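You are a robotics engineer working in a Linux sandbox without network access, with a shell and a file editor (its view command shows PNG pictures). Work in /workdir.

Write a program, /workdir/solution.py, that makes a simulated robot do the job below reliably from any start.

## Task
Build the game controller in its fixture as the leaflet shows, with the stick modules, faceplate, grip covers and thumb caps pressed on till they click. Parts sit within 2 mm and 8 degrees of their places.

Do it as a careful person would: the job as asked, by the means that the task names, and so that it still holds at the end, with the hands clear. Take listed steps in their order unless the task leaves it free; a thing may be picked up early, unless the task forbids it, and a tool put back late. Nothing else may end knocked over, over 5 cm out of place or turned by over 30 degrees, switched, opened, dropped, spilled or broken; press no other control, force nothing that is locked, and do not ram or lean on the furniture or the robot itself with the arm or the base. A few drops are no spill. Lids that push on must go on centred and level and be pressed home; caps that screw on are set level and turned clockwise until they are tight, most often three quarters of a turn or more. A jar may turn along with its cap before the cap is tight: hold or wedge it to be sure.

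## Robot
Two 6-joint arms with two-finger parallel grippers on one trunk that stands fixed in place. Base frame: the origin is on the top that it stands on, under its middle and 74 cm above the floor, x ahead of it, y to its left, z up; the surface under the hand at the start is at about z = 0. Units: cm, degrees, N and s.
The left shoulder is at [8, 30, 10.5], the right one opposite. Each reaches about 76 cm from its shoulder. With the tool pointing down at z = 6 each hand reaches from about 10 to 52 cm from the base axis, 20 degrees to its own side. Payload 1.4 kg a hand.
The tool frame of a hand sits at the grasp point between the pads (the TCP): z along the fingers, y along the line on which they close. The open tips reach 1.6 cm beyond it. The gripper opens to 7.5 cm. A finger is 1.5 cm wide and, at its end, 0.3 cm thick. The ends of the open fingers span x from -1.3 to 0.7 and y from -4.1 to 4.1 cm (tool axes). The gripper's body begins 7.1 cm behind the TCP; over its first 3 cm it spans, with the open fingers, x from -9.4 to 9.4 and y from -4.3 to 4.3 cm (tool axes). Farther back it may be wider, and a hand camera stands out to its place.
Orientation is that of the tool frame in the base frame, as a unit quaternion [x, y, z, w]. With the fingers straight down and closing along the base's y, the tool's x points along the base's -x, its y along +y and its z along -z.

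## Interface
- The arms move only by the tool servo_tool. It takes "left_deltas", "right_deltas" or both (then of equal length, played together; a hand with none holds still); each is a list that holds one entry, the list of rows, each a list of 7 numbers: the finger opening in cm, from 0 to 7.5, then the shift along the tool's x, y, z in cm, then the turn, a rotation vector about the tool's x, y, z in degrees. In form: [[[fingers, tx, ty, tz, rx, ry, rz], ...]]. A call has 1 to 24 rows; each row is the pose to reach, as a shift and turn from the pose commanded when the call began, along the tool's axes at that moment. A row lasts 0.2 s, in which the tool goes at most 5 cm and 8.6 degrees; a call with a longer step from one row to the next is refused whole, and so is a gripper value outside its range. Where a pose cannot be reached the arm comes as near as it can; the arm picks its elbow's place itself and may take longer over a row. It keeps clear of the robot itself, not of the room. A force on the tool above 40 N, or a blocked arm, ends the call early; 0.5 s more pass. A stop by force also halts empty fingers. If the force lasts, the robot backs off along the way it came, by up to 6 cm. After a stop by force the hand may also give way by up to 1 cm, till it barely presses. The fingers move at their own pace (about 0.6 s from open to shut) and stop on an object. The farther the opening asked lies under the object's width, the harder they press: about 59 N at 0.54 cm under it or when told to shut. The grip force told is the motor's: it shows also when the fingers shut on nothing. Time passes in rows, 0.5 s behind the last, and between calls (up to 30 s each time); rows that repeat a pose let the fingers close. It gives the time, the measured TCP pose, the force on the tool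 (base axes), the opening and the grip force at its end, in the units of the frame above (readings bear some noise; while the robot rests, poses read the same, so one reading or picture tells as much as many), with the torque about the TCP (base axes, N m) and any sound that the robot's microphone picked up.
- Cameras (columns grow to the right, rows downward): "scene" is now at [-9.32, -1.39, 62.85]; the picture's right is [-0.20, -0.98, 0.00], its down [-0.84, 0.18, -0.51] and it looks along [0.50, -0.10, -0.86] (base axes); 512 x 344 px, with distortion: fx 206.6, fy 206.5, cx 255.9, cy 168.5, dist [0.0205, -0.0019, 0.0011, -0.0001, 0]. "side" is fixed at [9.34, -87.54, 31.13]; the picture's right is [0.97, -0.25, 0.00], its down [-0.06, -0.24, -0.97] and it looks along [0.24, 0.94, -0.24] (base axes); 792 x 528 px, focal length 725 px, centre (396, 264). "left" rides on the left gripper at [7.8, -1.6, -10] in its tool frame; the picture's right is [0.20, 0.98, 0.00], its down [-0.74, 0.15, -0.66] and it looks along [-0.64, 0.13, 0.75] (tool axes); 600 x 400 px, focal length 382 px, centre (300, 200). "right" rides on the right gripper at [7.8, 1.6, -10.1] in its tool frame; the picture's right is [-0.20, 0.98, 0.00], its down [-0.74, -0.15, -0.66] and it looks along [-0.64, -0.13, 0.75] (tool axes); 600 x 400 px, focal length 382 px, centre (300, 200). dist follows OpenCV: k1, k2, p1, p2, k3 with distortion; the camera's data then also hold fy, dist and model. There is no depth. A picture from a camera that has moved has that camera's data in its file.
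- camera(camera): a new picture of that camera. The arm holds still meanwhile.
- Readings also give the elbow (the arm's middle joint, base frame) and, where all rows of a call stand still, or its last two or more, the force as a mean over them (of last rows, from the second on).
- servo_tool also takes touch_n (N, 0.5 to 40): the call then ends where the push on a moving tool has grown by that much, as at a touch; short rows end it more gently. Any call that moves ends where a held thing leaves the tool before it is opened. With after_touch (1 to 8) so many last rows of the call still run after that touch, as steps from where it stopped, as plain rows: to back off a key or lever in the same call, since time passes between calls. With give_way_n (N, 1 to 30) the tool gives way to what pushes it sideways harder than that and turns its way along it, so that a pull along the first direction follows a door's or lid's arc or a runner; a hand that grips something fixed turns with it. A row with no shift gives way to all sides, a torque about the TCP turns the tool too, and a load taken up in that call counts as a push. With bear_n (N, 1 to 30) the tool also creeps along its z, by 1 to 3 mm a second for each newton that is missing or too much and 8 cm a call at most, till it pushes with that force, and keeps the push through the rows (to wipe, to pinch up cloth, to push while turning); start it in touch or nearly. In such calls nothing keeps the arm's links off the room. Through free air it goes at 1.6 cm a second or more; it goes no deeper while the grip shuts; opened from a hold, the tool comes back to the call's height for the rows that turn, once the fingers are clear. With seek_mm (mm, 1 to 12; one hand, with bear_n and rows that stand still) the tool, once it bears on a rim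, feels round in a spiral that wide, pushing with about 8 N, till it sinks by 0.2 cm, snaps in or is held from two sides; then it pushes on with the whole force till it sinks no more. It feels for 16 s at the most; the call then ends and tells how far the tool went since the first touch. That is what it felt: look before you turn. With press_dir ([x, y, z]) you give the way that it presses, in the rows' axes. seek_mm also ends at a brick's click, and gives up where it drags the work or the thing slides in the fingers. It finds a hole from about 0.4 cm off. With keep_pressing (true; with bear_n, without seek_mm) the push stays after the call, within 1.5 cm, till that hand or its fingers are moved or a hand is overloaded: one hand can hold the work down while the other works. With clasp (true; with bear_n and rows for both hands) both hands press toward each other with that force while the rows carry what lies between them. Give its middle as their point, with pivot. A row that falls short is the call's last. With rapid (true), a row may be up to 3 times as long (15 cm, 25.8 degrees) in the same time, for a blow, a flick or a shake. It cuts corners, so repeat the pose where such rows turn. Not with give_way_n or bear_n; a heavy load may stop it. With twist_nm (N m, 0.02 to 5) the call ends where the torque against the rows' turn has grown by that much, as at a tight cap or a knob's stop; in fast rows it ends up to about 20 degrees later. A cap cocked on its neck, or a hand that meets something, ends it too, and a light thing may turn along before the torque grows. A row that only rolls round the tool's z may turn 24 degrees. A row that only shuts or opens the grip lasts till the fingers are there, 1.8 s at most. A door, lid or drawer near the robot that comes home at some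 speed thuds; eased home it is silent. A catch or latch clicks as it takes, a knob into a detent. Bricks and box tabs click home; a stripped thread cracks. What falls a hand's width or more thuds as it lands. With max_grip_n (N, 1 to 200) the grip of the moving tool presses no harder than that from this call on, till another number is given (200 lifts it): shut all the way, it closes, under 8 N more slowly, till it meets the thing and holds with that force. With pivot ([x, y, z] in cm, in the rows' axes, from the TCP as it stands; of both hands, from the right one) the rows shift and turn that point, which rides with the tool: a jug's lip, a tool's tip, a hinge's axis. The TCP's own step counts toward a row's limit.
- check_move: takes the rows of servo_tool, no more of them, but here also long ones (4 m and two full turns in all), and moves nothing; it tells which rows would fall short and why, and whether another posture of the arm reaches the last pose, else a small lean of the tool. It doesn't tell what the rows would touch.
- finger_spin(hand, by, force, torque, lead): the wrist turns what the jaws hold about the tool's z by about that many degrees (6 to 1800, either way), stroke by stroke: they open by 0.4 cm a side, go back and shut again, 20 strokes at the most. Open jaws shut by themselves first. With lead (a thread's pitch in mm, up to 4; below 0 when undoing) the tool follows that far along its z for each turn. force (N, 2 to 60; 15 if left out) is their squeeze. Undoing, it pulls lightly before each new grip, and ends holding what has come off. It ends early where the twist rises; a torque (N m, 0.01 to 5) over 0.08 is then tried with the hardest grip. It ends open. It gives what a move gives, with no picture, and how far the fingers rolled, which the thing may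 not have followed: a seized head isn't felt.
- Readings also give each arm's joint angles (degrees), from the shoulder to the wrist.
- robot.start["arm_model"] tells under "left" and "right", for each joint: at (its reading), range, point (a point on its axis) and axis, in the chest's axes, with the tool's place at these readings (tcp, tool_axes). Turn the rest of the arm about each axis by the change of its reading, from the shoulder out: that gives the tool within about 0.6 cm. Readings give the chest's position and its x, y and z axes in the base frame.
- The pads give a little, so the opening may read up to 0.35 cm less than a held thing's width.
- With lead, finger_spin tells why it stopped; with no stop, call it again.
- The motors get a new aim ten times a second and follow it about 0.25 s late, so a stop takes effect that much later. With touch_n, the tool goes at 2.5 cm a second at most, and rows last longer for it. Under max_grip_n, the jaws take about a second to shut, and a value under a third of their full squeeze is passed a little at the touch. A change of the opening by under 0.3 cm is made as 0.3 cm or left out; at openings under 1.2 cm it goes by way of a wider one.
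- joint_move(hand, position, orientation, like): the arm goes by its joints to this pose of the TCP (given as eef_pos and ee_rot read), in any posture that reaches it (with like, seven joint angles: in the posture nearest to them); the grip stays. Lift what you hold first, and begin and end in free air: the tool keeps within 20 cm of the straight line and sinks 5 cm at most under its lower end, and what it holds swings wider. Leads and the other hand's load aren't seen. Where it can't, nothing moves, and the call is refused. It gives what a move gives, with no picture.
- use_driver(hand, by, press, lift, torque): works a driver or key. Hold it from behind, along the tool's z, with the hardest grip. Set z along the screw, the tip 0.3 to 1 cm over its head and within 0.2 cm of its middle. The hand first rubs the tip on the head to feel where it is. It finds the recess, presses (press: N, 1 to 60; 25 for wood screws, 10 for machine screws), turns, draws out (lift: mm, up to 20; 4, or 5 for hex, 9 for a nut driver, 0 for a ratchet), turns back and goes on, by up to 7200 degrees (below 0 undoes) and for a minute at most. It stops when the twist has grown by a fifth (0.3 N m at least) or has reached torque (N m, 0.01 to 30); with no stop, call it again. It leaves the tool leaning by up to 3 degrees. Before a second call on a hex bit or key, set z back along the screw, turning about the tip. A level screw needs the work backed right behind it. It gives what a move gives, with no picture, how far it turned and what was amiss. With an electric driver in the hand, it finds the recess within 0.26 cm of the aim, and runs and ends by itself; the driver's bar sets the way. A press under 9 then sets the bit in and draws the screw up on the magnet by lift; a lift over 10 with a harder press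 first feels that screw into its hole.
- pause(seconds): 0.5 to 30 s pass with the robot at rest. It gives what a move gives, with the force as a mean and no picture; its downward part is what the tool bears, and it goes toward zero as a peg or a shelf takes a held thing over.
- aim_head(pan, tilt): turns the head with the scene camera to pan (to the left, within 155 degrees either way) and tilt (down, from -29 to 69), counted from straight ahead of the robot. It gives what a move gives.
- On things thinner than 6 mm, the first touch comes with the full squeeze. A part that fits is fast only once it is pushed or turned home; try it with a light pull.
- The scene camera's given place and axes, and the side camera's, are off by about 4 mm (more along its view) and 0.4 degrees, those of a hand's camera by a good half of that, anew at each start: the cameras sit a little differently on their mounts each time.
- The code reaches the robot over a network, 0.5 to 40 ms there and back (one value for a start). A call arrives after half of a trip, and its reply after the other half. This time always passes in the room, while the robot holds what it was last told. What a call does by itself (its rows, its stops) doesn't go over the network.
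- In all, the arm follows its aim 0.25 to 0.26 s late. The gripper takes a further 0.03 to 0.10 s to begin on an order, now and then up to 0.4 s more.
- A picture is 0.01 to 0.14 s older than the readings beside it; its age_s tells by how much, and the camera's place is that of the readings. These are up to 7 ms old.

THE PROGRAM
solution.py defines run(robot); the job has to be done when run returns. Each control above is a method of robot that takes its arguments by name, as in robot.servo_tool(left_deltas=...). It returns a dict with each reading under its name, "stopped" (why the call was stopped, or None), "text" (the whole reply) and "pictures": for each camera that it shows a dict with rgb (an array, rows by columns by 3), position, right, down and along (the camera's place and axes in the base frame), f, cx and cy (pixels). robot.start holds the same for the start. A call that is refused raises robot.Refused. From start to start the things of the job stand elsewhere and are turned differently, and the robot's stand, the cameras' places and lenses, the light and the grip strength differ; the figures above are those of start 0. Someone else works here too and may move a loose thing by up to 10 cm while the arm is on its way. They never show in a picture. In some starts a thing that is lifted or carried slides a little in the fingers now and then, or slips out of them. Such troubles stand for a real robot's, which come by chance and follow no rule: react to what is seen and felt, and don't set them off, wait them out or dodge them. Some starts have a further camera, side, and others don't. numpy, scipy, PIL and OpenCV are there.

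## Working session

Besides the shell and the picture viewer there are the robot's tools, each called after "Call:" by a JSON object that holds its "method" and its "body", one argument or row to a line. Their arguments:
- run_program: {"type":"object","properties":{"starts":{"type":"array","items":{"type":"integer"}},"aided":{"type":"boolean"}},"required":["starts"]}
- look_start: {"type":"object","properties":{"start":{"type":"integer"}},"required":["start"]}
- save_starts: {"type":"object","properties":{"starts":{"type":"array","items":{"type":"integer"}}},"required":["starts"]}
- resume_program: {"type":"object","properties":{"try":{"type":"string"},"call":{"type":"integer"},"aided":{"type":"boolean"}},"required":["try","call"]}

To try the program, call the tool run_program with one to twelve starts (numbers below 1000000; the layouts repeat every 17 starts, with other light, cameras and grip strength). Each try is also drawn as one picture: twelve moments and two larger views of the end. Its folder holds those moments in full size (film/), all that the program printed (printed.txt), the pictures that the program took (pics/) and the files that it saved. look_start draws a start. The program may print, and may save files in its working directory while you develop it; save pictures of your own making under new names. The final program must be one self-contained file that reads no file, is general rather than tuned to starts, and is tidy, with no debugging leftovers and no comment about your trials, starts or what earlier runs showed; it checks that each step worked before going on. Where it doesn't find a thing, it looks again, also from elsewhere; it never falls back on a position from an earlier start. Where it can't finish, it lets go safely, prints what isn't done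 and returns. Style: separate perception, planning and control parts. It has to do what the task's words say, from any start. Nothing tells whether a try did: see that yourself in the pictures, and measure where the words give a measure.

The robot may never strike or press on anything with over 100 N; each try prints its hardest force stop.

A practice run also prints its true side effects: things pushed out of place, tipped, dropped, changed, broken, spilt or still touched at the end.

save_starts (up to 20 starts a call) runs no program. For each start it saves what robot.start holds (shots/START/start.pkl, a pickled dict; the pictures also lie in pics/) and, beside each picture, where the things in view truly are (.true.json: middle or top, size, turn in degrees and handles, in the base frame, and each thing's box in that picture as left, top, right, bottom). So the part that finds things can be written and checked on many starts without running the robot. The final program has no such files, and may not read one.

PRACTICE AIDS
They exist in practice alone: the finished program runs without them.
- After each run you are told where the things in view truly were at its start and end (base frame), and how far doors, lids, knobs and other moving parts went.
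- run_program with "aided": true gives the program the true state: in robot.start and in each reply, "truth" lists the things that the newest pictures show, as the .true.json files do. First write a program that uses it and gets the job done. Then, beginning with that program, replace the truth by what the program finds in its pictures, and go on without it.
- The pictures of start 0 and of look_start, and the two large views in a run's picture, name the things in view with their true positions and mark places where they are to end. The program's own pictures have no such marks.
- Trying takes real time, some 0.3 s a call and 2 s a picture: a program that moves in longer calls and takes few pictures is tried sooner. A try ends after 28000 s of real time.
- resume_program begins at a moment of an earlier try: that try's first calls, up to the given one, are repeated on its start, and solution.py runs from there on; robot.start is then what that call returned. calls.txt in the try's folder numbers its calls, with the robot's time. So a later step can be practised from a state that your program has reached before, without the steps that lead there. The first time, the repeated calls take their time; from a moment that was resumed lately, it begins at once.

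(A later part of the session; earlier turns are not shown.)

```bash
cd /workdir; cat src/20_models.py src/25_parts.py src/47_world.py
```

```text
# =====================================================================================
# The things: shapes of the fingers, the fixture and the parts
# The fixture's frame lies on the table, x toward the shoulder buttons and y to the left.
# =====================================================================================

TABLE = np.array([95.0, 125.0, 125.0])
STEEL, BLOCK, SHELL, FINGER = (138, 142, 135), (55, 90, 125), (56, 59, 58), (45, 45, 45)
ORANGE, PURPLE, POLISHED, MIRRORED_TABLE = (160, 85, 32), (88, 55, 100), (140, 142, 128), (95, 115, 110)
TIP, TRAY_FLOOR = 1.56, 0.41

# The shut finger on the tool's +y side, in sections: z, then from x to x and from y to y.
FINGER_SECTIONS = np.array([
    (-7.6, -9.3, 0.61, 0.45, 2.55), (-5.2, -7.64, 0.61, 0.33, 2.43), (-3.3, -4.88, 0.6, 0.215, 1.64),
    (-1.19, -3.0, 0.594, 0.085, 0.758), (0.86, -1.15, 0.565, -0.01, 0.41), (TIP, -0.51, 0.55, 0.01, 0.28)])
FINGERTIPS = np.c_[rect(-0.51, 0.55, -0.28, 0.28), np.full(4, TIP + 0.15)]
ONE_FINGER = loft([(rect(*sides), z) for z, *sides in FINGER_SECTIONS], FINGER)


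def fingers(opening):
    return both_sides(ONE_FINGER.moved(flat(y=opening / 2)))


def body_outline(front, back, half_width, radius, flare):
    corner = arc(back - radius, half_width - radius, radius, 0, 88, 7)
    return np.vstack([corner, [(front, half_width + flare), (front, -half_width - flare)], corner[::-1] * (1, -1)])


def grip_outline():
    root = -1.073
    return np.array([(root, 7.882), (root, 4.403), (-3.922, 5.286), (-4.541, 5.738), (-4.829, 6.454),
                     (-4.693, 7.202), (-4.183, 7.770), (-3.444, 7.986)])


def fixture_mesh():
    deck, floor, rim, blocks = 1.207, 1.547, 2.731, 2.106
    front, back, half, radius, wall = -0.945, 4.747, 7.776, 2.400, 0.244
    notch_in, notch_out, pin_x, pin_y, seat, grip_floor, lip = 3.153, 4.838, 3.146, 3.195, 2.451, 2.257, 0.254
    plate = prism(rect(-6.088, 6.763, *both(9.921)), 0, deck, TABLE, top_colour=STEEL)
    upper = plate.edges[:, :, 2].min(1) > 0.5
    plate.edges, plate.edge_normals = plate.edges[upper], plate.edge_normals[upper]
    outer, inner = (body_outline(front + d, back - d, half - d, radius - d, 0.098) for d in (0, wall))
    walls = np.vstack([[(back, notch_out)], outer, [(back, -notch_out), (back - wall, -notch_out)],
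                       inner[::-1], [(back - wall, notch_out)]])
    grip, hollow = grip_outline(), lip + 0.177
    side = join(prism(rect(-0.727, 1.222, 7.958, 8.964), deck, blocks, BLOCK),
                prism(rect(4.100, back, 2.999, 4.993), floor, 2.019, SHELL),
                post(0.381, floor, seat, SHELL, pin_x, pin_y), post(0.171, seat, 3.585, SHELL, pin_x, pin_y),
                prism(rect(-0.349, 0.040, 5.101, 6.089), floor, 2.538, SHELL),
                loft([(inset(grip, 0.351), deck), (grip, 1.653), (grip, rim)], SHELL, [inset(grip, hollow)]),
                frame(inset(grip, lip), hollow - lip, rim, 3.031, SHELL),
                prism(inset(grip, lip + 0.1), deck, grip_floor, (48, 50, 50)),
                frame(rect(-3.160, -1.441, 5.528, 7.455), 0.131, grip_floor, 2.691, SHELL),
                prism(rect(-1.12, -0.89, 4.55, 7.77), deck, rim, SHELL))
    return join(plate, both_sides(side), prism(walls, floor, rim, SHELL),
                prism(rect(-2.030, -1.022, *both(2.968)), deck, blocks, BLOCK),
                prism(rect(4.815, 5.813, *both(2.171)), deck, blocks, BLOCK),
                prism(rect(back - wall, back, *both(notch_in)), floor, rim, SHELL),
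                loft([(inner, deck), (outer, floor)], SHELL, top_colour=(48, 50, 50)),
                frame(rect(-0.349, 3.031, *both(2.487)), 0.143, floor, 2.029, SHELL))


FIXTURE = fixture_mesh()


def battery_mesh():
    return pebble(*both(1.498), *both(2.299), 0, 0.950, 0.150, (60, 100, 171))


def motor_mesh():
    def axle(radius, first, last, height, colour):
        return lathe([(radius, first), (radius, last)], colour, count=16).moved(pose((0, 0, height), rot((0, -90, 0))))

    end, top = 0.667, 1.404
    return join(pebble(*both(end), *both(0.8), 0, top, 0.275, POLISHED),
                prism(rect(end - 0.05, 0.748, *both(0.714)), 0.105, 1.316, (167, 65, 60)),
                axle(0.07, end, 1.0, 1.044, STEEL), axle(0.426, 0.924, 1.340, 0.975, (150, 120, 35)))


def shoulder_mesh():
    grey, neck, top = (115, 124, 121), 0.138, 1.577
    return join(pebble(neck, 0.885, *both(1.211), 0, 1.580, 0.216, grey),
                prism(rect(*both(neck), *both(0.809)), 0, top, grey),
                prism(rect(-0.441, -neck, *both(0.988)), 0, top, grey))


def board_mesh():
    top, pad, back, half = 0.161, (140, 145, 133), 2.166, 7.182
    side = np.array([(-back, half), (1.354, half), (back, 6.379)])
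    holes = [circle(1.570, sign * 3.189, 0.206, 12) for sign in (1, -1)]
    deep, left, right = 1.216, 1.263, 1.473
    socket = np.array([(-deep, left), (-deep, -right), (0.524, -right), (deep, -0.773), (deep, left)])
    sockets = [frame(socket, 0.148, top, 0.439, colour).moved(flat(-0.819, sign * 2.099))
               for sign, colour in ((1, ORANGE), (-1, PURPLE))]
    return join(prism(np.vstack([side, side[::-1] * (1, -1)]), 0, top, (50, 100, 60), holes), *sockets,
                post(1.102, top, 0.939, pad, 0.482, 5.291), post(1.576, top, 0.944, pad, 0.488, -5.305),
                pebble(1.280, 2.077, *both(0.800), top, 0.987, 0.1, pad),
                prism(rect(-1.605, -0.620, *both(0.487)), top, 0.261, (40, 40, 38)),
                prism(rect(0.076, 0.488, *both(0.308)), top, 0.235, STEEL))


def module_mesh(colour):
    deep, left, right, base, cube, top = 1.049, 1.099, 1.302, 0.276, 0.659, 1.376
    plate = np.array([(-deep, left), (-deep, -right), (0.449, -right), (deep, -0.707), (deep, left)])
    half = 0.467
    arch = np.vstack([arc(0.912, 0, half, -90, 90, 7), [(base, half), (base, -half)]])
    pot = prism(arch, cube, 0.919, colour).moved(pose(rotation=np.array([[0, 0, 1], [0, -1, 0], [1, 0, 0]])))
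    mirroring = 0.55 * np.array(STEEL) + 0.3 * np.array(colour)
    return join(prism(plate, 0, base, colour), prism(rect(*both(cube), *both(cube)), base, top, mirroring, [circle(0, 0, 0.467)], STEEL),
                post(0.5, base, top - 0.03, (95, 90, 80)), post(0.197, top - 0.03, 2.103, STEEL), pot, pot.moved(flat(yaw=90)),
                prism(rect(*both(0.352), -1.143, -cube), base, 0.782, (125, 120, 112)))


def cover_mesh():
    outline = grip_outline() - (-2.9, 6.3)
    edge = [(0, 0), (0, 1.3), (0.07, 1.58), (0.22, 1.77), (0.5, 1.88)]
    return loft([(inset(outline, by), z) for by, z in edge], (46, 48, 46))


def faceplate_mesh():
    white, top, under = (185, 190, 175), 2.068, 1.671
    outline = body_outline(*both(2.834), 7.773, 2.371, 0.110)
    row, cluster, step = 0.149, 5.308, 1.203
    holes = [rect(*both(0.499), *both(0.500)) + (row, cluster), rect(*both(0.496), *both(0.947)) + (1.352, 0)]
    holes += [circle(-1.153, sign * 2.103, 1.050, 24) for sign in (1, -1)]
    holes += [circle(x, y, 0.598) for x, y in circle(row, -cluster, step, 4)]
    return join(prism(outline, under, top, white, holes), frame(outline, 0.24, 0, under, white))


def button_mesh(colour):
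    radius = 0.535
    return lathe([(radius, 0), (radius, 1.493), (0.490, 1.653)], colour, count=24)


def pad_mesh():
    black, arm, stem, under = (28, 29, 27), rect(*both(1.268), *both(0.425)), 0.433, 1.479
    cross = np.vstack([apply(flat(yaw=yaw), np.c_[[arm[1], arm[2], arm[2, [1, 1]]], np.zeros(3)])[:, :2] for yaw in range(0, 360, 90)])
    return join(prism(rect(*both(stem), *both(stem)), 0, under, black), prism(cross, under, 1.930, black))


def centre_mesh():
    return prism(rect(*both(0.421), *both(0.868)), 0, 1.560, (70, 80, 80))


def cap_mesh(colour):
    stem, under = 0.445, 1.099
    head = [(0.671, under), (0.840, 1.283), (0.855, 1.326), (0.885, 1.692)]
    return join(lathe([(stem, 0), (stem, under)], colour), lathe(head, colour, count=24))


def tray_meshes():
    corners = rect(*both(10.526), *both(9.293))[[2, 3, 0, 1]]
    outline = np.vstack([arc(*corner, 0.635, 90 * k, 90 * k + 90, 4) for k, corner in enumerate(corners)])
    rim = frame(outline, 0.249, 0, 0.695, (100, 114, 116))
    return join(prism(inset(outline, 0.25), 0, TRAY_FLOOR, (114, 130, 132)), rim), rim


TRAY, TRAY_RIM = tray_meshes()
STAND_ROOM = both_sides(prism(rect(-2.5, 2.7, 3.2, 5.0), -0.9, 0, STEEL))


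class Shape:
    """A kind of part. Its frame lies under it, with the fixture's axes once the part is seated.

    It looks the same after each of its turns. A pinch is (x, y, direction, width, heights, handicap):
    where the fingers may close across it. A soft part is squeezed to a share of its width. A plain
    part looks the same upside down, and is taken to stand neither so nor, if it is small, on end.
    """

    def __init__(self, name, mesh, symmetry, pinches, stand=0.0, squeeze=1.0, plain=False):
        self.name, self.mesh, self.pinches, self.stand, self.squeeze = name, mesh, pinches, stand, squeeze
        self.turns = np.array([flat(yaw=yaw) for yaw in range(0, 360, 360 // symmetry)])
        self.round, self.plain = symmetry > 4, plain
        volumes = np.linalg.det(mesh.triangles)
        self.middle = volumes @ mesh.triangles.sum(1) / 4 / volumes.sum()
        self.extent = np.ptp(mesh.points, axis=0)
        self.size = self.extent.max()
        hull = ConvexHull(mesh.points)
        self.hull = mesh.points[hull.vertices]
        self.rests = [flat(*-self.middle[:2])] + self.lying(self.firm_ups(hull.equations))
        areas = np.linalg.norm(np.cross(*np.moveaxis(mesh.triangles[:, 1:] - mesh.triangles[:, :1], 1, 0)), axis=1)
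        paints, which = np.unique(mesh.colours, axis=0, return_inverse=True)
        self.paints = paints[np.bincount(which.ravel(), areas) > 0.01 * areas.sum()]

    def middle_height(self, up):
        """How high the middle is over a table when a direction of the part points up."""
        return ((self.middle - self.hull) @ up).max()

    def tipping_angle(self, axis):
        """How far the part can lean about an axis and still fall back onto its base."""
        return np.argmax(np.diff([self.middle_height(rot(angle * axis)[2]) for angle in range(91)]) < 0)

    def leaning(self, turn):
        """The pose on a table after a turn, given as a rotation vector."""
        return pose((0, 0, -(self.hull @ rot(turn)[2]).min()), rot(turn))

    def lying(self, ups):
        """Poses on a table, with the middle over the origin, that turn these directions upward, without repeats."""
        chosen, poses = [np.array([0.0, 0.0, 1.0])], []
        for up in ups:
            on_end = up[2] < 0.1 and self.middle_height(up) > self.middle[2] + 0.05
            unlikely = self.plain and (up[2] < -0.1 or on_end and self.size < 2)
            if not unlikely and (self.turns[:, :3, :3] @ up @ np.transpose(chosen)).max() < (0.995 if self.size > 10 else 0.96):
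                turn = pose(rotation=Rotation.align_vectors([(0, 0, 1)], [up])[0].as_matrix())
                poses.append(flat(*-apply(turn, self.middle)[:2], -lowest(turn, self.hull)) @ turn)
                chosen.append(up)
        return poses

    def firm_ups(self, planes):
        """The directions that point up when the part lies firmly on a plane of its hull, unlike each other."""
        depths = -(planes[:, :3] @ self.middle + planes[:, 3])
        ups = [np.array([0.0, 0.0, 1.0])]
        for depth, up in zip(np.sort(depths), -planes[np.argsort(depths), :3]):
            firm = (planes[:, :3] @ (self.middle - depth * up) + planes[:, 3] < 1e-4).all()
            if firm and (self.turns[:, :3, :3] @ up @ np.transpose(ups)).max() < 0.9 and depth < depths.min() + 1.2:
                ups.append(up)
        return ups

    @cached_property
    def tumbles(self):
        """Poses in which the part may lean on something."""
        tilts = (8, 17, 28) if self.size > 10 else (20, 45, 68, 90, 115, 140, 165)
        return self.rests[:1] + self.lying([rot((0, 0, side)) @ rot((0, tilt, 0))[:, 2] for tilt in tilts for side in range(0, 360, 30)])


def turned_apart(shape, one, other):
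    """The angle between two poses of a shape, but for its symmetry."""
    if shape.round:
        return tilt_of(inv(one) @ other)
    traces = np.einsum("ij,kji->k", (inv(one) @ other)[:3, :3], shape.turns[:, :3, :3])
    return np.arccos(np.clip((traces.max() - 1) / 2, -1, 1)) / DEG


def face_button(name, colour):
    return Shape(name + " face button", button_mesh(colour), 24, [(0, 0, 0, 1.07, (0.6, 0.9, 1.2, 1.35), 0)], plain=True)


def stick_module(name, colour):
    return Shape(name + " stick module", module_mesh(colour), 1,
                 [(0.13, 0, 0, 1.58, (0.8, 0.95, 1.1), 0), (0, -0.02, 90, 1.88, (1.15, 1.25), 1.5)]
                 + [(0, 0, direction, 0.39, (1.9, 2.1), 12) for direction in range(0, 180, 30)])


def thumb_cap(name, colour):
    pinches = [(0, 0, 0, 1.77, (1.3, 1.45), 0), (0, 0, 0, 0.89, (0.3, 0.55), 6)]
    return Shape(name + " thumb cap", cap_mesh(colour), 24, pinches, squeeze=0.89)


def grip_cover(name, side):
    mesh = cover_mesh() if side > 0 else cover_mesh().mirrored()
    return Shape(name + " grip cover", mesh, 1, [(-0.05, 0.15 * side, 0, 3.75, (0.7, 0.9, 1.1), 0),
                                                 (0.2, 0.1 * side, 90 - 7 * side, 3.2, (0.7, 0.9, 1.1), 3)])


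MOTOR = Shape("rumble motor", motor_mesh(), 1, [(0, 0, 90, 1.6, (0.7, 0.9, 1.0, 1.1), 0), (-0.3, 0, 0, 2.09, (1.0, 1.1, 1.2), 3)])
BATTERY = Shape("battery pack", battery_mesh(), 2, [(0, 0, 90, 4.6, (0.45, 0.55, 0.65), 0), (0, 0, 0, 3.0, (0.45, 0.55, 0.65), 0)], plain=True)
SHOULDER = Shape("shoulder button", shoulder_mesh(), 1,
                 [(0.22, 0, 0, 1.33, (0.7, 0.9, 1.0, 1.1, 1.25), 0), (0.45, 0, 90, 2.42, (0.7, 0.9, 1.0, 1.1, 1.25), 3)], plain=True)
BOARD = Shape("circuit board", board_mesh(), 1,
              [(0, y, 0, 4.33, (0.02, 0.1), abs(y) / 2) for y in (0, -1.6, 1.6)] + [(1.68, 0, 0, 0.8, (0.65, 0.75), 3)], stand=0.9)
FACEPLATE = Shape("faceplate", faceplate_mesh(), 1, [(0, y, 0, 5.67, (0.9, 1.2, 1.5), abs(y) / 2) for y in (0, -2.5, 2.5)])
PAD = Shape("direction pad", pad_mesh(), 4, [(0, 0, 0, 2.54, (1.6, 1.7), 0), (0, 0, 0, 0.87, (0.5, 0.8), 3)])
CENTRE = Shape("centre button", centre_mesh(), 2,
               [(0, 0, 0, 0.84, (0.6, 0.9, 1.1, 1.25), 0), (0, 0, 90, 1.74, (0.6, 0.9, 1.1, 1.25), 0.5)], plain=True)


class Step:
    """One part's way into its seat. Poses are given in the fixture's frame.

    From the entry height over the seat on, the part is guided. It may be let go from the release
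    height; if it has none, it has to be pressed till it clicks. The pushes are points to press on.
    """

    def __init__(self, shape, seat, entry, release=None, pushes=None):
        self.shape, self.seat, self.entry = shape, seat, entry
        self.clicks, self.release = release is None, release or 0.0
        self.pushes = pushes or [(0, 0, shape.extent[2])]

    def nearest_seat(self, at):
        """Of the seat's turns that look alike, the one nearest to a pose."""
        seats = self.seat @ self.shape.turns
        return seats[np.argmax(np.einsum("kij,ij->k", seats[:, :3, :3], at[:3, :3]))]

    def offsets(self, at):
        """How far a pose is beside the seat, above it and turned from it."""
        off = inv(self.seat) @ at
        return np.hypot(*off[:2, 3]), off[2, 3], turned_apart(self.shape, np.eye(4), off)

    def guides(self, at):
        """Whether a part in this pose would go home if pushed."""
        beside, above, turned = self.offsets(at)
        return beside < 0.25 and -0.3 < above < self.entry + (0.1 if self.clicks else -0.05) and turned < (12 if self.clicks else 30)

    def holds(self, at):
        """Whether a part in this pose is home."""
        beside, above, turned = self.offsets(at)
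        return beside < 0.2 and abs(above) < 0.25 and turned < 8


def leaflet():
    """The steps in the leaflet's order."""
    board, plate = flat(1.56, 0, 2.56), flat(1.90, 0, 2.76)
    sides = (("orange", ORANGE, 1), ("purple", PURPLE, -1))
    sticks = {side: board @ flat(-0.819, 2.099 * side, 0.161) for side in (1, -1)}
    buttons = (("yellow", (180, 155, 34)), ("green", (40, 119, 58)), ("blue", (46, 93, 164)), ("red", (155, 50, 45)))
    sunk = 0.78
    return [
        *(Step(MOTOR, flat(-2.32, 6.49 * side, 2.257), 0.43, 0.1) for side in (1, -1)),
        Step(BATTERY, flat(1.341, 0, 1.547), 0.48, 0.25),
        *(Step(SHOULDER, flat(4.625, 3.996 * side, 2.019), 0.71, 0.2) for side in (1, -1)),
        Step(BOARD, board, 1.03, 0.45, [(1.68, 0, 0.99)]),
        *(Step(stick_module(name, colour), sticks[side], 0.3) for name, colour, side in sides),
        *(Step(grip_cover(name, side), flat(-2.9, 6.3 * side, 2.75), 0.45) for name, side in (("left", 1), ("right", -1))),
        Step(FACEPLATE, plate, 0.45, pushes=[(0, y, 2.07) for y in (0, 3.5, -3.2)]),
        *(Step(face_button(*button), plate @ flat(x, y, sunk), 1.29, 0.6) for button, (x, y) in zip(buttons, circle(0.149, -5.308, 1.203, 4))),
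        Step(CENTRE, plate @ flat(1.352, 0, sunk + 0.04), 1.25, 0.5),
        Step(PAD, plate @ flat(0.149, 5.308, sunk), 1.29, 0.3),
        *(Step(thumb_cap(name, colour), sticks[side] @ flat(z=1.5), 0.7) for name, colour, side in sides)]


STEPS = leaflet()
# =====================================================================================
# Perception, part 4: the map of the table
# =====================================================================================

CELL, CORNER, CELLS = 0.1, np.array([-15.0, -80.0]), (950, 1600)
COARSE = 5 * CELL
GROUND = np.dstack([*(np.mgrid[:CELLS[0] // 5, :CELLS[1] // 5] + 0.5) * COARSE + CORNER[:, None, None], np.zeros((190, 320))])
TALL = 60.0


def cells_of(points, size=CELL):
    index = ((points[..., :2] - CORNER) / size).astype(int)
    return tuple(np.clip(index[..., k], 0, round(CELLS[k] * CELL / size) - 1) for k in (0, 1))


def raise_to(heights, mesh, at):
    """Raises a height map to the top of a mesh."""
    above = 1000.0
    view = View({"rgb": np.zeros((1, 1, 3)), "f": above / CELL, "cx": 0.0, "cy": 0.0})
    rows, columns = cells_of(apply(at, mesh.points))
    x0, x1, y0, y1 = rows.min(), rows.max() + 1, columns.min(), columns.max() + 1
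    camera = pose((*(CORNER + CELL * np.array([x0, y0])), above), np.array([[0, 1, 0], [1, 0, 0], [0, 0, -1]]))
    drawing = Drawing(view, [(mesh, inv(camera) @ at)], (0, 0, y1 - y0, x1 - x0), camera[2, :3])
    top = above - drawing.depth(drawing.face, np.dstack(np.mgrid[:x1 - x0, :y1 - y0][::-1]))
    heights[x0:x1, y0:y1] = np.maximum(heights[x0:x1, y0:y1], top)


def opened(mask, cells):
    return cv2.morphologyEx(mask.astype(np.uint8), cv2.MORPH_OPEN, disc(cells)) > 0


def backdrop_heights(heads, fixture, bases):
    """Coarse heights of whatever is much larger than a part, from where the head can't see the table.

    Such things may rise steeply from their near edge, as the leaflets do, till the table shows behind
    them. Beyond the table's sides and far edge there may be walls.
    """
    bare = [opened(head.surfaces > 0, 1) for head in heads]

    def seen_through(height):
        return np.any([np.logical_and(*head.sample(mask, GROUND + (0, 0, height))) for head, mask in zip(heads, bare)], 0)

    known = seen_through(0)
    _, patches, stats, _ = cv2.connectedComponentsWithStats(opened(known, 3).astype(np.uint8))
    cells = cv2.findNonZero(((stats[patches, cv2.CC_STAT_AREA] > 400) & (patches > 0)).astype(np.uint8))
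    table = cv2.fillConvexPoly(np.zeros(known.shape, np.uint8), cv2.convexHull(np.vstack([cells, cells * np.int32((1, 0))])), 1)
    known |= (np.abs(apply(inv(fixture), GROUND)[..., :2]) < (9, 12)).all(-1) | (GROUND[..., 0] < 2)
    for base in bases:
        known |= np.linalg.norm(GROUND[..., :2] - base[:2], axis=-1) < 17
    large = cv2.morphologyEx((~known).astype(np.uint8), cv2.MORPH_OPEN, np.ones((21, 21)))
    run = np.zeros(large.shape)
    for row in range(1, len(run)):
        run[row] = large[row] * (run[row - 1] + COARSE)
    heights = np.minimum(2.0 * np.maximum(run - 0.5, 0), TALL)
    for height in range(30, 2, -1):
        heights = np.where(seen_through(height), np.minimum(heights, height), heights)
    return np.where(cv2.erode(table, disc(4)) > 0, heights, TALL).astype(np.float32)


class Thing:
    """A part with its pose, that pose's covariance in the part's own frame, and how well it matched."""

    def __init__(self, shape, at, doubt=None, score=0.0):
        self.shape, self.at, self.doubt, self.score = shape, at, doubt, score

    @property
    def middle(self):
        return apply(self.at, self.shape.middle)

    def keep_way_up(self, before):
        """For a plain part that has tipped over, takes that of its two like poses which is nearer to the one it had."""
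        flip = pose(self.shape.middle, rot((180, 0, 0))) @ pose(-self.shape.middle)
        gain = turned_apart(self.shape, self.at, before) - turned_apart(self.shape, self.at @ flip, before)
        if self.shape.plain and tilt_of(self.at) > 50 and gain > 45:
            self.at, self.doubt = self.at @ flip, carried_doubt(flip, self.doubt)


class World:
    """Where the things are, in a frame that is tied to the head's first sight of the fixture.

    Mounts are the heights of fixed things. Hints are poor matches, and mirages are matches that the hand did not find.
    """

    def __init__(self, fixture, backdrop, bases):
        self.fixture, self.backdrop, self.mounts = fixture, backdrop, np.zeros(CELLS, np.float32)
        raise_to(self.mounts, join(post(2.0, 0, TALL, STEEL), post(6.0, 0, 1.5, STEEL)), flat())
        for base in bases:
            raise_to(self.mounts, prism(rect(*both(3.8), *both(10.3)), 0, 0.6, STEEL), flat(*base[:2]))
        self.trays, self.loose, self.seated, self.hints, self.mirages = [], [], [], [], []

    def items(self, without=None):
        """Meshes and poses of the fixture and of all parts but one."""
        return [(FIXTURE, self.fixture)] + [(thing.shape.mesh, thing.at) for thing in self.seated + self.loose if thing is not without]

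    def assembly(self):
        """The fixture with what is seated in it, as one mesh in its frame."""
        return join(FIXTURE, *(thing.shape.mesh.moved(inv(self.fixture) @ thing.at) for thing in self.seated))

    def floors(self):
        """Height map of what a loose part can lie on."""
        heights = np.zeros(CELLS, np.float32)
        for mesh, at in [(TRAY, tray) for tray in self.trays] + self.items()[:1 + len(self.seated)]:
            raise_to(heights, mesh, at)
        return heights

    def heights(self, without=None):
        """Height map of everything but one thing. Before any part is found, one may lie anywhere."""
        heights = np.maximum(np.kron(self.backdrop, np.ones((5, 5), np.float32)), self.mounts)
        for mesh, at in [(TRAY, tray) for tray in self.trays] + self.items(without):
            raise_to(heights, mesh, at)
        return heights if self.loose or self.seated else np.maximum(heights, 2.6)

    def search_area(self, arms):
        """Points 2 cm apart on the table around the fixture, within reach of an arm."""
        points = GROUND[::4, ::4][self.backdrop[::4, ::4] == 0]
        reach = np.min([np.linalg.norm(points[:, :2] - arm.chain.points[0, :2], axis=1) for arm in arms], 0)
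        return points[(reach > 6) & (reach < 66) & (points[:, 0] > 3) & (np.linalg.norm(points - self.fixture[:3, 3], axis=1) < 48)]
```

```bash
cd /workdir; cat src/60_arm.py src/70_bench.py; cat dev/shell.py; cat dev/mk2.sh dev/res.sh
```

```text
# =====================================================================================
# Control, part 1: moving one soft arm whose joints stick and slip
# =====================================================================================


class Trouble(Exception):
    """A step did not go as planned."""


def short_rows(reply):
    """The numbers of the rows that a reply tells to be out of reach."""
    listed = re.search(r"row ([\d, ]+)\(row", reply["text"])
    return [int(number) for number in listed[1].split(",")] if listed else []


class Arm:
    """Commands are made in joint space, where friction can be allowed for joint by joint."""

    DRAG = np.array([0.52, 1.17, 0.92, 0.67, 0.72, 0.66])
    BREAKAWAY = np.array([0.85, 1.85, 1.45, 0.9, 0.9, 0.8])
    YIELD = np.array([0.55, 0.7, 0.75, 0.52, 0.5, 0.5])
    SCATTER = 0.07
    STIFFNESS = np.array([1.4, 1.4, 1.4, 0.7, 0.2, 0.2])

    def __init__(self, robot, side):
        start = robot.start
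        self.robot, self.side = robot, side
        self.chain = Chain(start["arm_model"][side], pose(start["chest position"], np.array(start["chest axes"]).T))
        self.calibration = Calibration(self.chain, inv(read_pose(start, side)) @ camera_pose(start["pictures"][side]))
        self.bias = np.array([0.0, -0.1, -0.2, 0.1, 0.0, 0.0])
        self.breakaway = np.array([self.BREAKAWAY, self.BREAKAWAY])
        self.opening, self.lost, self.clicks = OPEN, False, 0
        self.park = self.drawn_in(0)
        self.read(start)
        self.aim = self.q.copy()

    def drawn_in(self, outward):
        """Readings with the hand raised near the base, which is turned outward by an angle."""
        return np.array([outward * np.sign(self.chain.points[0, 1]) * self.chain.axes[0, 2], -5.0, 100.0, 80.0, 90.0, 0.0])

    def read(self, reply):
        self.reply = reply
        self.q = self.chain.joints_of(reply, self.side)
        self.width = reply[self.side + "_grip_width"]
        self.force = np.array(reply[self.side + "_contact_force"], float)  #D

    def tool(self):
        return self.calibration.tool(self.q, self.strain())

    def strain(self):
        return self.aim - self.q - self.bias

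    def rest(self):
        """Makes the robot's own aim the pose that it has, so that rows can be counted from there. Says if it did."""
        target = self.chain.forward(self.q)[0]
        self.aim = self.q.copy()
        try:
            self.read(self.robot.joint_move(hand=self.side, position=target[:3, 3].tolist(),
                                            orientation=Rotation.from_matrix(target[:3, :3]).as_quat().tolist()))
        except self.robot.Refused:
            return False
        return True

    def rows(self, aims):
        """The robot's rows for joint aims. Their rotation vectors go on smoothly beyond half a turn."""
        steps = inv(self.chain.forward(self.aim)[0]) @ self.chain.forward(aims)[0]
        vectors = rotvec(steps[:, :3, :3])
        for before, vector in zip(vectors, vectors[1:]):
            vector += 360 * unit(vector) * np.round((before - vector) @ unit(vector) / 360)
        return np.c_[np.full(len(steps), self.opening), steps[:, :3, 3], vectors].tolist()

    def send(self, aims, **options):
        """Plays joint aims, one a row, and counts the clicks that are heard. The last aim may be just out of reach."""
        aims = np.array(aims)
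        for first in range(0, len(aims), 24):
            part = aims[first:first + 24]
            try:
                self.read(self.robot.servo_tool(**{self.side + "_deltas": [self.rows(part)]}, rapid=True, **options))
            except self.robot.Refused as refusal:
                raise Trouble("a move of the %s arm was refused: %s" % (self.side, refusal))
            self.aim, self.clicks = part[-1], self.clicks + self.reply["text"].count("snap")
            if self.reply["stopped"] or short_rows(self.reply):
                if not self.reply["stopped"] and np.abs(aims[-1] - self.q).max() < 3 and self.rest():
                    return
                reason = self.reply["stopped"] or "out of reach"
                self.lost = "left the tool" in reason
                self.recover(not self.lost)
                raise Trouble("the %s arm was stopped: %s" % (self.side, reason))

    def recover(self, blocked):
        """After a stop, when the robot's aim is no longer known: rises if need be, and takes a new aim."""
        if not blocked and self.rest():
            return
        for _ in range(3):
            up = read_pose(self.reply, self.side)[2, :3]
            rows = [[self.opening, *(up * height), 0.0, 0.0, 0.0] for height in (1.0, 2.0, 3.0, 3.0)]
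            self.read(self.robot.servo_tool(**{self.side + "_deltas": [rows]}))
            if self.rest():
                break

    def look(self):
        picture = self.robot.camera(camera=self.side)["pictures"][self.side]
        return HandView(picture, self.calibration, self.q, self.strain(), self.width)

    def aims_along(self, waypoints, speed, smooth=False):
        """Aims that go through joint waypoints, leading each joint by its friction, and end unstrained."""
        stops, aims, sense = np.vstack([self.q, waypoints]), [], np.zeros(6)
        for leg in [stops] if smooth else zip(stops, stops[1:]):
            def at(shares):
                return np.transpose([np.interp(shares, np.linspace(0, 1, len(leg)), joint) for joint in np.transpose(leg)])

            tools = self.chain.forward(at(np.linspace(0, 1, 7)))[0]
            length, turning = np.linalg.norm(np.reshape([*map(offset_between, tools, tools[1:])], (-1, 2, 3)), axis=2).sum(0)
            share = np.linspace(0, 1, int(1.3 * max(length, turning / 3.2, np.abs(leg[-1] - leg[0]).max() / 2.5) / speed) + 3)
            path = at(share - 0.6 * np.sin(2 * np.pi * share) / (2 * np.pi))
            for before, after in zip(path, path[1:]):
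                sense = np.clip(sense + (after - before) / 0.15, -1, 1)
                aims.append(after + self.bias + self.DRAG * sense)
        return np.array(aims + aims[-1:] * 2 + [stops[-1] + self.bias])

    def follow(self, waypoints, speed=4.0, smooth=False):
        self.send(self.aims_along(waypoints, speed, smooth))

    def would_miss(self, waypoints, then=()):
        """Which of 24 aims, along these waypoints and then at some more, the robot says it would not reach."""
        aims = self.aims_along(waypoints, 2.0)
        aims = np.vstack([aims[np.linspace(0, len(aims) - 2, 25 - len(then)).astype(int)[1:]], *then])
        try:
            return short_rows(self.robot.check_move(**{self.side + "_deltas": [self.rows(aims)]}))
        except self.robot.Refused:
            return []

    def hindrance(self, tool):
        """How many of eight nudges the robot would cut short at a pose, to keep the hand off its body. Infinite if it can't get there."""
        above, there = self.calibration.joints(np.array([flat(z=3.0) @ tool, tool]))[0]
        pulls = [q + self.BREAKAWAY * (0, up, out, out, 0, 0) for q in (above, there) for up, out in product((-1, 1), repeat=2)]
        missed = self.would_miss([np.r_[above[0], self.park[1:5], above[5]], above], [above, there] + pulls)
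        return np.inf if {15, 16} & set(missed) else sum(row > 16 for row in missed)

    def nudge(self, change):
        """Small joint steps, made by a short pull beyond each joint's breakaway."""
        before, sense, moving = self.q, np.sign(change), change != 0
        way = (sense > 0).astype(int), np.arange(6)
        pull = sense * self.breakaway[way] + change / self.YIELD
        self.send([before + self.bias + pull, before + self.bias + change])
        missing = np.clip((change - (self.q - before)) * sense / self.YIELD, -0.3, 0.3)
        self.breakaway[way] += np.where(moving, 0.35 * missing, 0)
        self.breakaway = np.clip(self.breakaway, 0.4 * self.BREAKAWAY, 2.2 * self.BREAKAWAY)

    def set_fingers(self, opening, **options):
        self.opening, self.lost = min(opening, OPEN), False
        self.send([self.aim], **options)

    def jacobian(self, point):
        """True shift of a point that rides with the tool, and turn, for a degree of each joint."""
        moved = self.calibration.tool(self.q + 0.1 * np.eye(6)) @ inv(self.calibration.tool(self.q))
        return np.vstack([(carried(moved, point[None])[:, 0] - point).T, rotvec(moved[:, :3, :3]).T]) / 0.1

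    def shift_to(self, tool, speed=2.0):
        """Goes straight to a tool pose nearby, or as near as the joints allow."""
        start = self.calibration.tool(self.q)
        count = 1 + int(np.linalg.norm(tool[:3, 3] - start[:3, 3]) / 2)
        tools = [start @ step_of(twist_of(inv(start) @ tool) * (k + 1) / count) for k in range(count)]
        self.follow([self.calibration.nearest_joints(tool) for tool in tools], speed, smooth=True)

    def rise(self, height, speed=1.0):
        self.shift_to(flat(z=height) @ self.calibration.tool(self.q), speed)

    def trim(self, carried_pose, goal, tolerance, above=0.0, tries=4):
        """Nudges the fewest joints till a pose in the tool frame is at its goal, or a dip above it. Says if it was."""
        for attempt in range(tries):
            at = self.tool() @ carried_pose
            jacobian = self.jacobian(at[:3, 3])
            along_dip = np.eye(6) - np.outer(jacobian[:, 1] / jacobian[2, 1] * (1, 1, 0, 1, 1, 1), np.eye(6)[2]) * (above > 0)
            error = (along_dip @ offset_between(at, goal) + (0, 0, above, 0, 0, 0)) / tolerance
            jacobian = along_dip @ jacobian / np.array(tolerance)[:, None]
            LOG('trim', np.round(error, 1))  #D
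            if error @ error < 1.5:
                return attempt == 0
            options = []
            for chosen in list(product((0, 1), repeat=6))[1:]:
                part = jacobian * chosen
                change = np.linalg.solve(part.T @ part + 0.5 * np.eye(6), part.T @ error)
                options.append((np.sum((part @ change - error) ** 2) + np.sum((part * self.SCATTER) ** 2), change))
            change = min(options, key=lambda option: option[0])[1]
            self.nudge(change / max(1.0, np.abs(change).max() / 1.5))
        return False

    def dip(self, point, depth):
        """Lowers a point by the shoulder alone, while the other joints stick. Returns how far it sank."""
        before, rate = self.q[1], -self.jacobian(point)[2, 1]
        aim = self.aim.copy()
        aim[1] = before + self.bias[1] + max(self.DRAG[1] + depth / rate, self.breakaway[1, 1] + 0.2)
        self.send([aim] * 2)
        aim[1] = self.q[1] + self.bias[1]
        self.send([aim])
        return (self.q[1] - before) * rate

    def press(self, point, forces):
        """Pushes a point straight down, harder and harder till something clicks. Says if it did."""
        lead = -self.jacobian(point)[2] / DEG / 100 / self.STIFFNESS
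        base, clicks = self.q + self.bias + (0, self.DRAG[1], 0, 0, 0, 0), self.clicks
        for last, force in zip((0, *forces), forces):
            self.send([base + lead * newtons for newtons in (*np.linspace(last, force, 4)[1:], force)])
            LOG('press', force, self.force)  #D
            if self.clicks > clicks:
                break
        self.send([self.aim + share * (self.q + self.bias - self.aim) for share in (0.4, 0.8, 1.0)])
        return self.clicks > clicks
# =====================================================================================
# Control, part 2: getting about the table and looking at it
# =====================================================================================


class Bench:
    """The two arms and the world. One arm works at a time while the other is parked."""

    def __init__(self, robot):
        self.robot, self.chance = robot, np.random.default_rng(1)
        self.arms = [Arm(robot, side) for side in ("left", "right")]
        self.world, self.working, self.views, self.trail = None, None, [], []

    def other(self, arm):
        return self.arms[arm is self.arms[0]]

    def space(self, arm, without=None):
        return Space(arm, self.other(arm), self.world.heights(without))

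    def take_turn(self, arm):
        if self.working not in (None, arm):
            self.park()

    def travel(self, arm, q, opening, hold=None, speed=4.0):
        """Goes to these readings. The fingers get narrower before that, but wider only after it."""
        if opening < arm.opening:
            arm.set_fingers(opening)
        for way in islice(self.space(arm, hold and hold.thing).routes(q, hold.points() if hold else ()), 5):
            missed = arm.would_miss(way)
            if min(missed, default=24) >= 22 and 24 not in missed:
                self.working = arm
                self.trail.append([*way[::-1], arm.q])
                arm.follow(way, speed)
                if opening > arm.opening:
                    arm.set_fingers(opening)
                return
            LOG('would miss', missed)  #D
            if 24 in missed:
                break
        raise Trouble("the %s arm has no free way" % arm.side)

    def go(self, arm, q, opening=OPEN):
        self.take_turn(arm)
        self.travel(arm, q, opening)

    def park(self):
        """Parks the working arm. Where there is no way, it rises, and then goes back as it came."""
        arm = self.working
        for attempt in range(6):
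            with suppress(Trouble):
                if attempt > 1 and self.trail:
                    arm.follow(self.trail.pop())
                elif attempt:
                    arm.recover(True)
                self.travel(arm, arm.park, OPEN, speed=5.0)
                self.working, self.trail = None, []
                return
        raise Trouble("the %s arm can't be parked" % arm.side)

    def get_bearings(self):
        """Finds the fixture and the large things with the head camera, looking past the arms, and parks these."""
        heads = [HeadView(self.robot.start["pictures"]["scene"])]
        for arm in self.arms:
            arm.rest()
        for outward, pans in ((-25, (35, -35)), (0, (-35, 35, 0))):
            for arm in self.arms:
                arm.follow([arm.drawn_in(outward)])
            for pan in pans:
                self.robot.aim_head(pan=pan, tilt=52)
                heads.append(HeadView(self.robot.camera(camera="scene")["pictures"]["scene"]))
        score, fixture = max((spot_fixture(head) for head in (heads[0], *heads[-3:])), key=lambda found: found[0])
        if score < 0.4:
            raise Trouble("the fixture was not found")
        tone = measure_table_tone(heads, fixture)
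        for head in heads:
            head.table_tone = tone
        self.heads = heads  #D
        bases = [arm.chain.points[0] for arm in self.arms]
        self.world = World(fixture, backdrop_heights(heads, fixture, bases), bases)
        for arm in self.arms:
            space = self.space(arm)
            for outward in range(5, 45, 5):
                if not space.is_free(arm.drawn_in(outward + 5)):
                    break
                arm.park = arm.drawn_in(outward)
            arm.follow([arm.park])

    def calibrate(self, arm, count=10):
        """Learns an arm's errors from views of the bare fixture in postures that differ widely."""
        calibration, fixture, views = arm.calibration, self.world.fixture, []
        space, turns = self.space(arm), attitudes(range(0, 360, 15), range(-30, 46, 15), (-20, 0, 20))
        tried = []
        while len(views) < count and len(tried) < 3 * count:
            rough = len(views) < 2
            q, tools = viewpoints(arm, space, apply(fixture, (0.5, 0, 2)), (26, 32) if rough else (17, 21, 26), turns)
            steepness = -(tools @ calibration.camera())[:, 2, 2]
            if views:
                merit = 30 * steepness + np.min([np.linalg.norm((q - old) * (1, 1, 1, 1, 1, 0.35), axis=1) for old in tried], 0)
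            else:
                merit = 100 * steepness - 0.3 * np.abs(q[:, 4:] - (90, 0)).sum(1) + self.chance.normal(0, 5 * len(tried), len(q))
            merit -= 1000 * np.maximum(0.45 - steepness, 0) + 1000 * (tools[:, 2, 3] < (9 if rough else 5))
            if not len(q):
                break
            tried.append(q[merit.argmax()])
            try:
                self.go(arm, tried[-1], (OPEN, 4.5, 1.5)[len(views) % 3])
            except Trouble:
                continue
            view = arm.look()
            fit = search_fixture(view, fixture)
            if fit.support > 0.45:
                views.append(view)
                calibration.learn(view.q, view.strain, fixture @ inv(fit.at), carried_doubt(fit.at, fit.covariance))
                calibration.solve()
        if len(views) < 3:
            raise Trouble("the %s hand's camera did not find the fixture" % arm.side)
        calibration.mount = measure_mount(views)
        calibration.solve()
        for view in views:
            view.place()
        calibration.table_tone = measure_table_tone(views, fixture)
        self.views += views

    def look_over(self, points, limit):
        """Takes pictures that together show these points of the table, and then some more of those that they show poorly."""
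        spaces, views = {arm: self.space(arm) for arm in self.arms}, []
        for count in (limit, limit // 3):
            plan = plan_survey(spaces, self.views[0], points, count, self.chance) if len(points) else []
            while plan:
                arm, q = plan.pop(np.argmin([np.abs(q - arm.q).max() + 1000 * (arm is not self.working) for arm, q in plan]))
                with suppress(Trouble):
                    self.go(arm, q)
                    views.append(arm.look())
            points = points[sum((view.sample(view.hidden, points)[1] * view.quality(points) for view in views), np.zeros(len(points))) < 0.8]
            LOG('LOOKED', len(views), len(points))  #D
        return views
from core import *
import inspect as I
src=open('../src/20_models.py').read();s=src[src.index('def fixture_mesh'):src.index('FIXTURE = ')]
a=s.replace('fixture_mesh','split').replace("side = join(prism(rect(-0.727, 1.222, 7.958, 8.964), deck, blocks, BLOCK),","side = join(")
a=a[:a.index('    return join(')]+'''    return join(plate,both_sides(prism(rect(-0.727, 1.222, 7.958, 8.964), deck, blocks, BLOCK)),prism(rect(-2.030, -1.022, *both(2.968)), deck, blocks, BLOCK),
                prism(rect(4.815, 5.813, *both(2.171)), deck, blocks, BLOCK)),join(both_sides(side), prism(walls, floor, rim, SHELL),
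                prism(rect(back - wall, back, *both(notch_in)), floor, rim, SHELL),
                loft([(inner, deck), (outer, floor)], SHELL, top_colour=(48, 50, 50)),
                frame(rect(-0.349, 3.031, *both(2.487)), 0.143, floor, 2.029, SHELL))
'''
exec(a);BASE,SH=split()
def run(r,lo,hi,step=1):
    b=load(r);D=b.D;sh={s.shape.name:s.shape for s in STEPS}
    S=[pickle.load(open(f,'rb')) for f in sorted(glob.glob(f'../runs/{r}/state[0-5].pkl'))]
    for s in [s for s in D['shots'] if lo<=s['call']<=hi][::step]:
        v=hv(D,s);F=b.world.fixture
        if np.linalg.norm(v.tool[:2,3]-F[:2,3])>9: continue
        st=[x for x in S if x['call']<=s['call']][-1];mesh=join(SH,*(sh[n].mesh.moved(inv(F)@at) for n,at,d in st['seated']))
        h=[h for h in D['holds'] if h['call']==s['call']];oth=in_camera(v,[(sh[x['shape']].mesh,v.tool@x['usual']) for x in h[:1]])
        seen=inv(v.camera)@F;db=carried_doubt(inv(seen),4*CAMERA_DOUBT)
        f=Fit(v,BASE,seen,db,oth+[(mesh,seen)],Fit.ROUGH);g=Fit(v,mesh,f.at,spread(.3,.3,.3,3,3,3),oth+[(BASE,f.at)],Fit.WIDE)
        a=Fit(v,join(BASE,mesh),seen,db,oth,Fit.ROUGH)
        print(s['call'],s['side'][0],'all %.2f base %.2f shell %.2f'%(a.support,f.support,g.support),twist_of(inv(f.at)@g.at).round(2))
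if __name__=='__main__': run(sys.argv[1],*map(int,sys.argv[2:]))
#!/bin/bash
(cat /workdir/src/*.py; echo "import pickle,time,sys,os"; for f in "$@"; do cat /workdir/dev/exp/$f.py; done) > /workdir/solution.py
#!/bin/bash
# usage: res.sh RUN K [N] [end] - dev build that resumes RUN at step K for N steps; prints the call
cd /workdir/dev; ./mk2.sh x e14
F="state$2.pkl"; [ -n "$4" ] && F="D.pkl"
sed -i "s/    #RESUME/    RESUME=('$1',$2)/; s/\[k0:\]:/[k0:k0+${3:-1}]:/; s/state{k0}.pkl','rb'/$F','rb'/" ../solution.py
python3 - <<P
import re,pickletools
import sys;sys.path.insert(0,'/workdir/dev')
import pickle
print('call',pickle.load(open('/workdir/runs/$1/$F','rb'))['call'])
P
```

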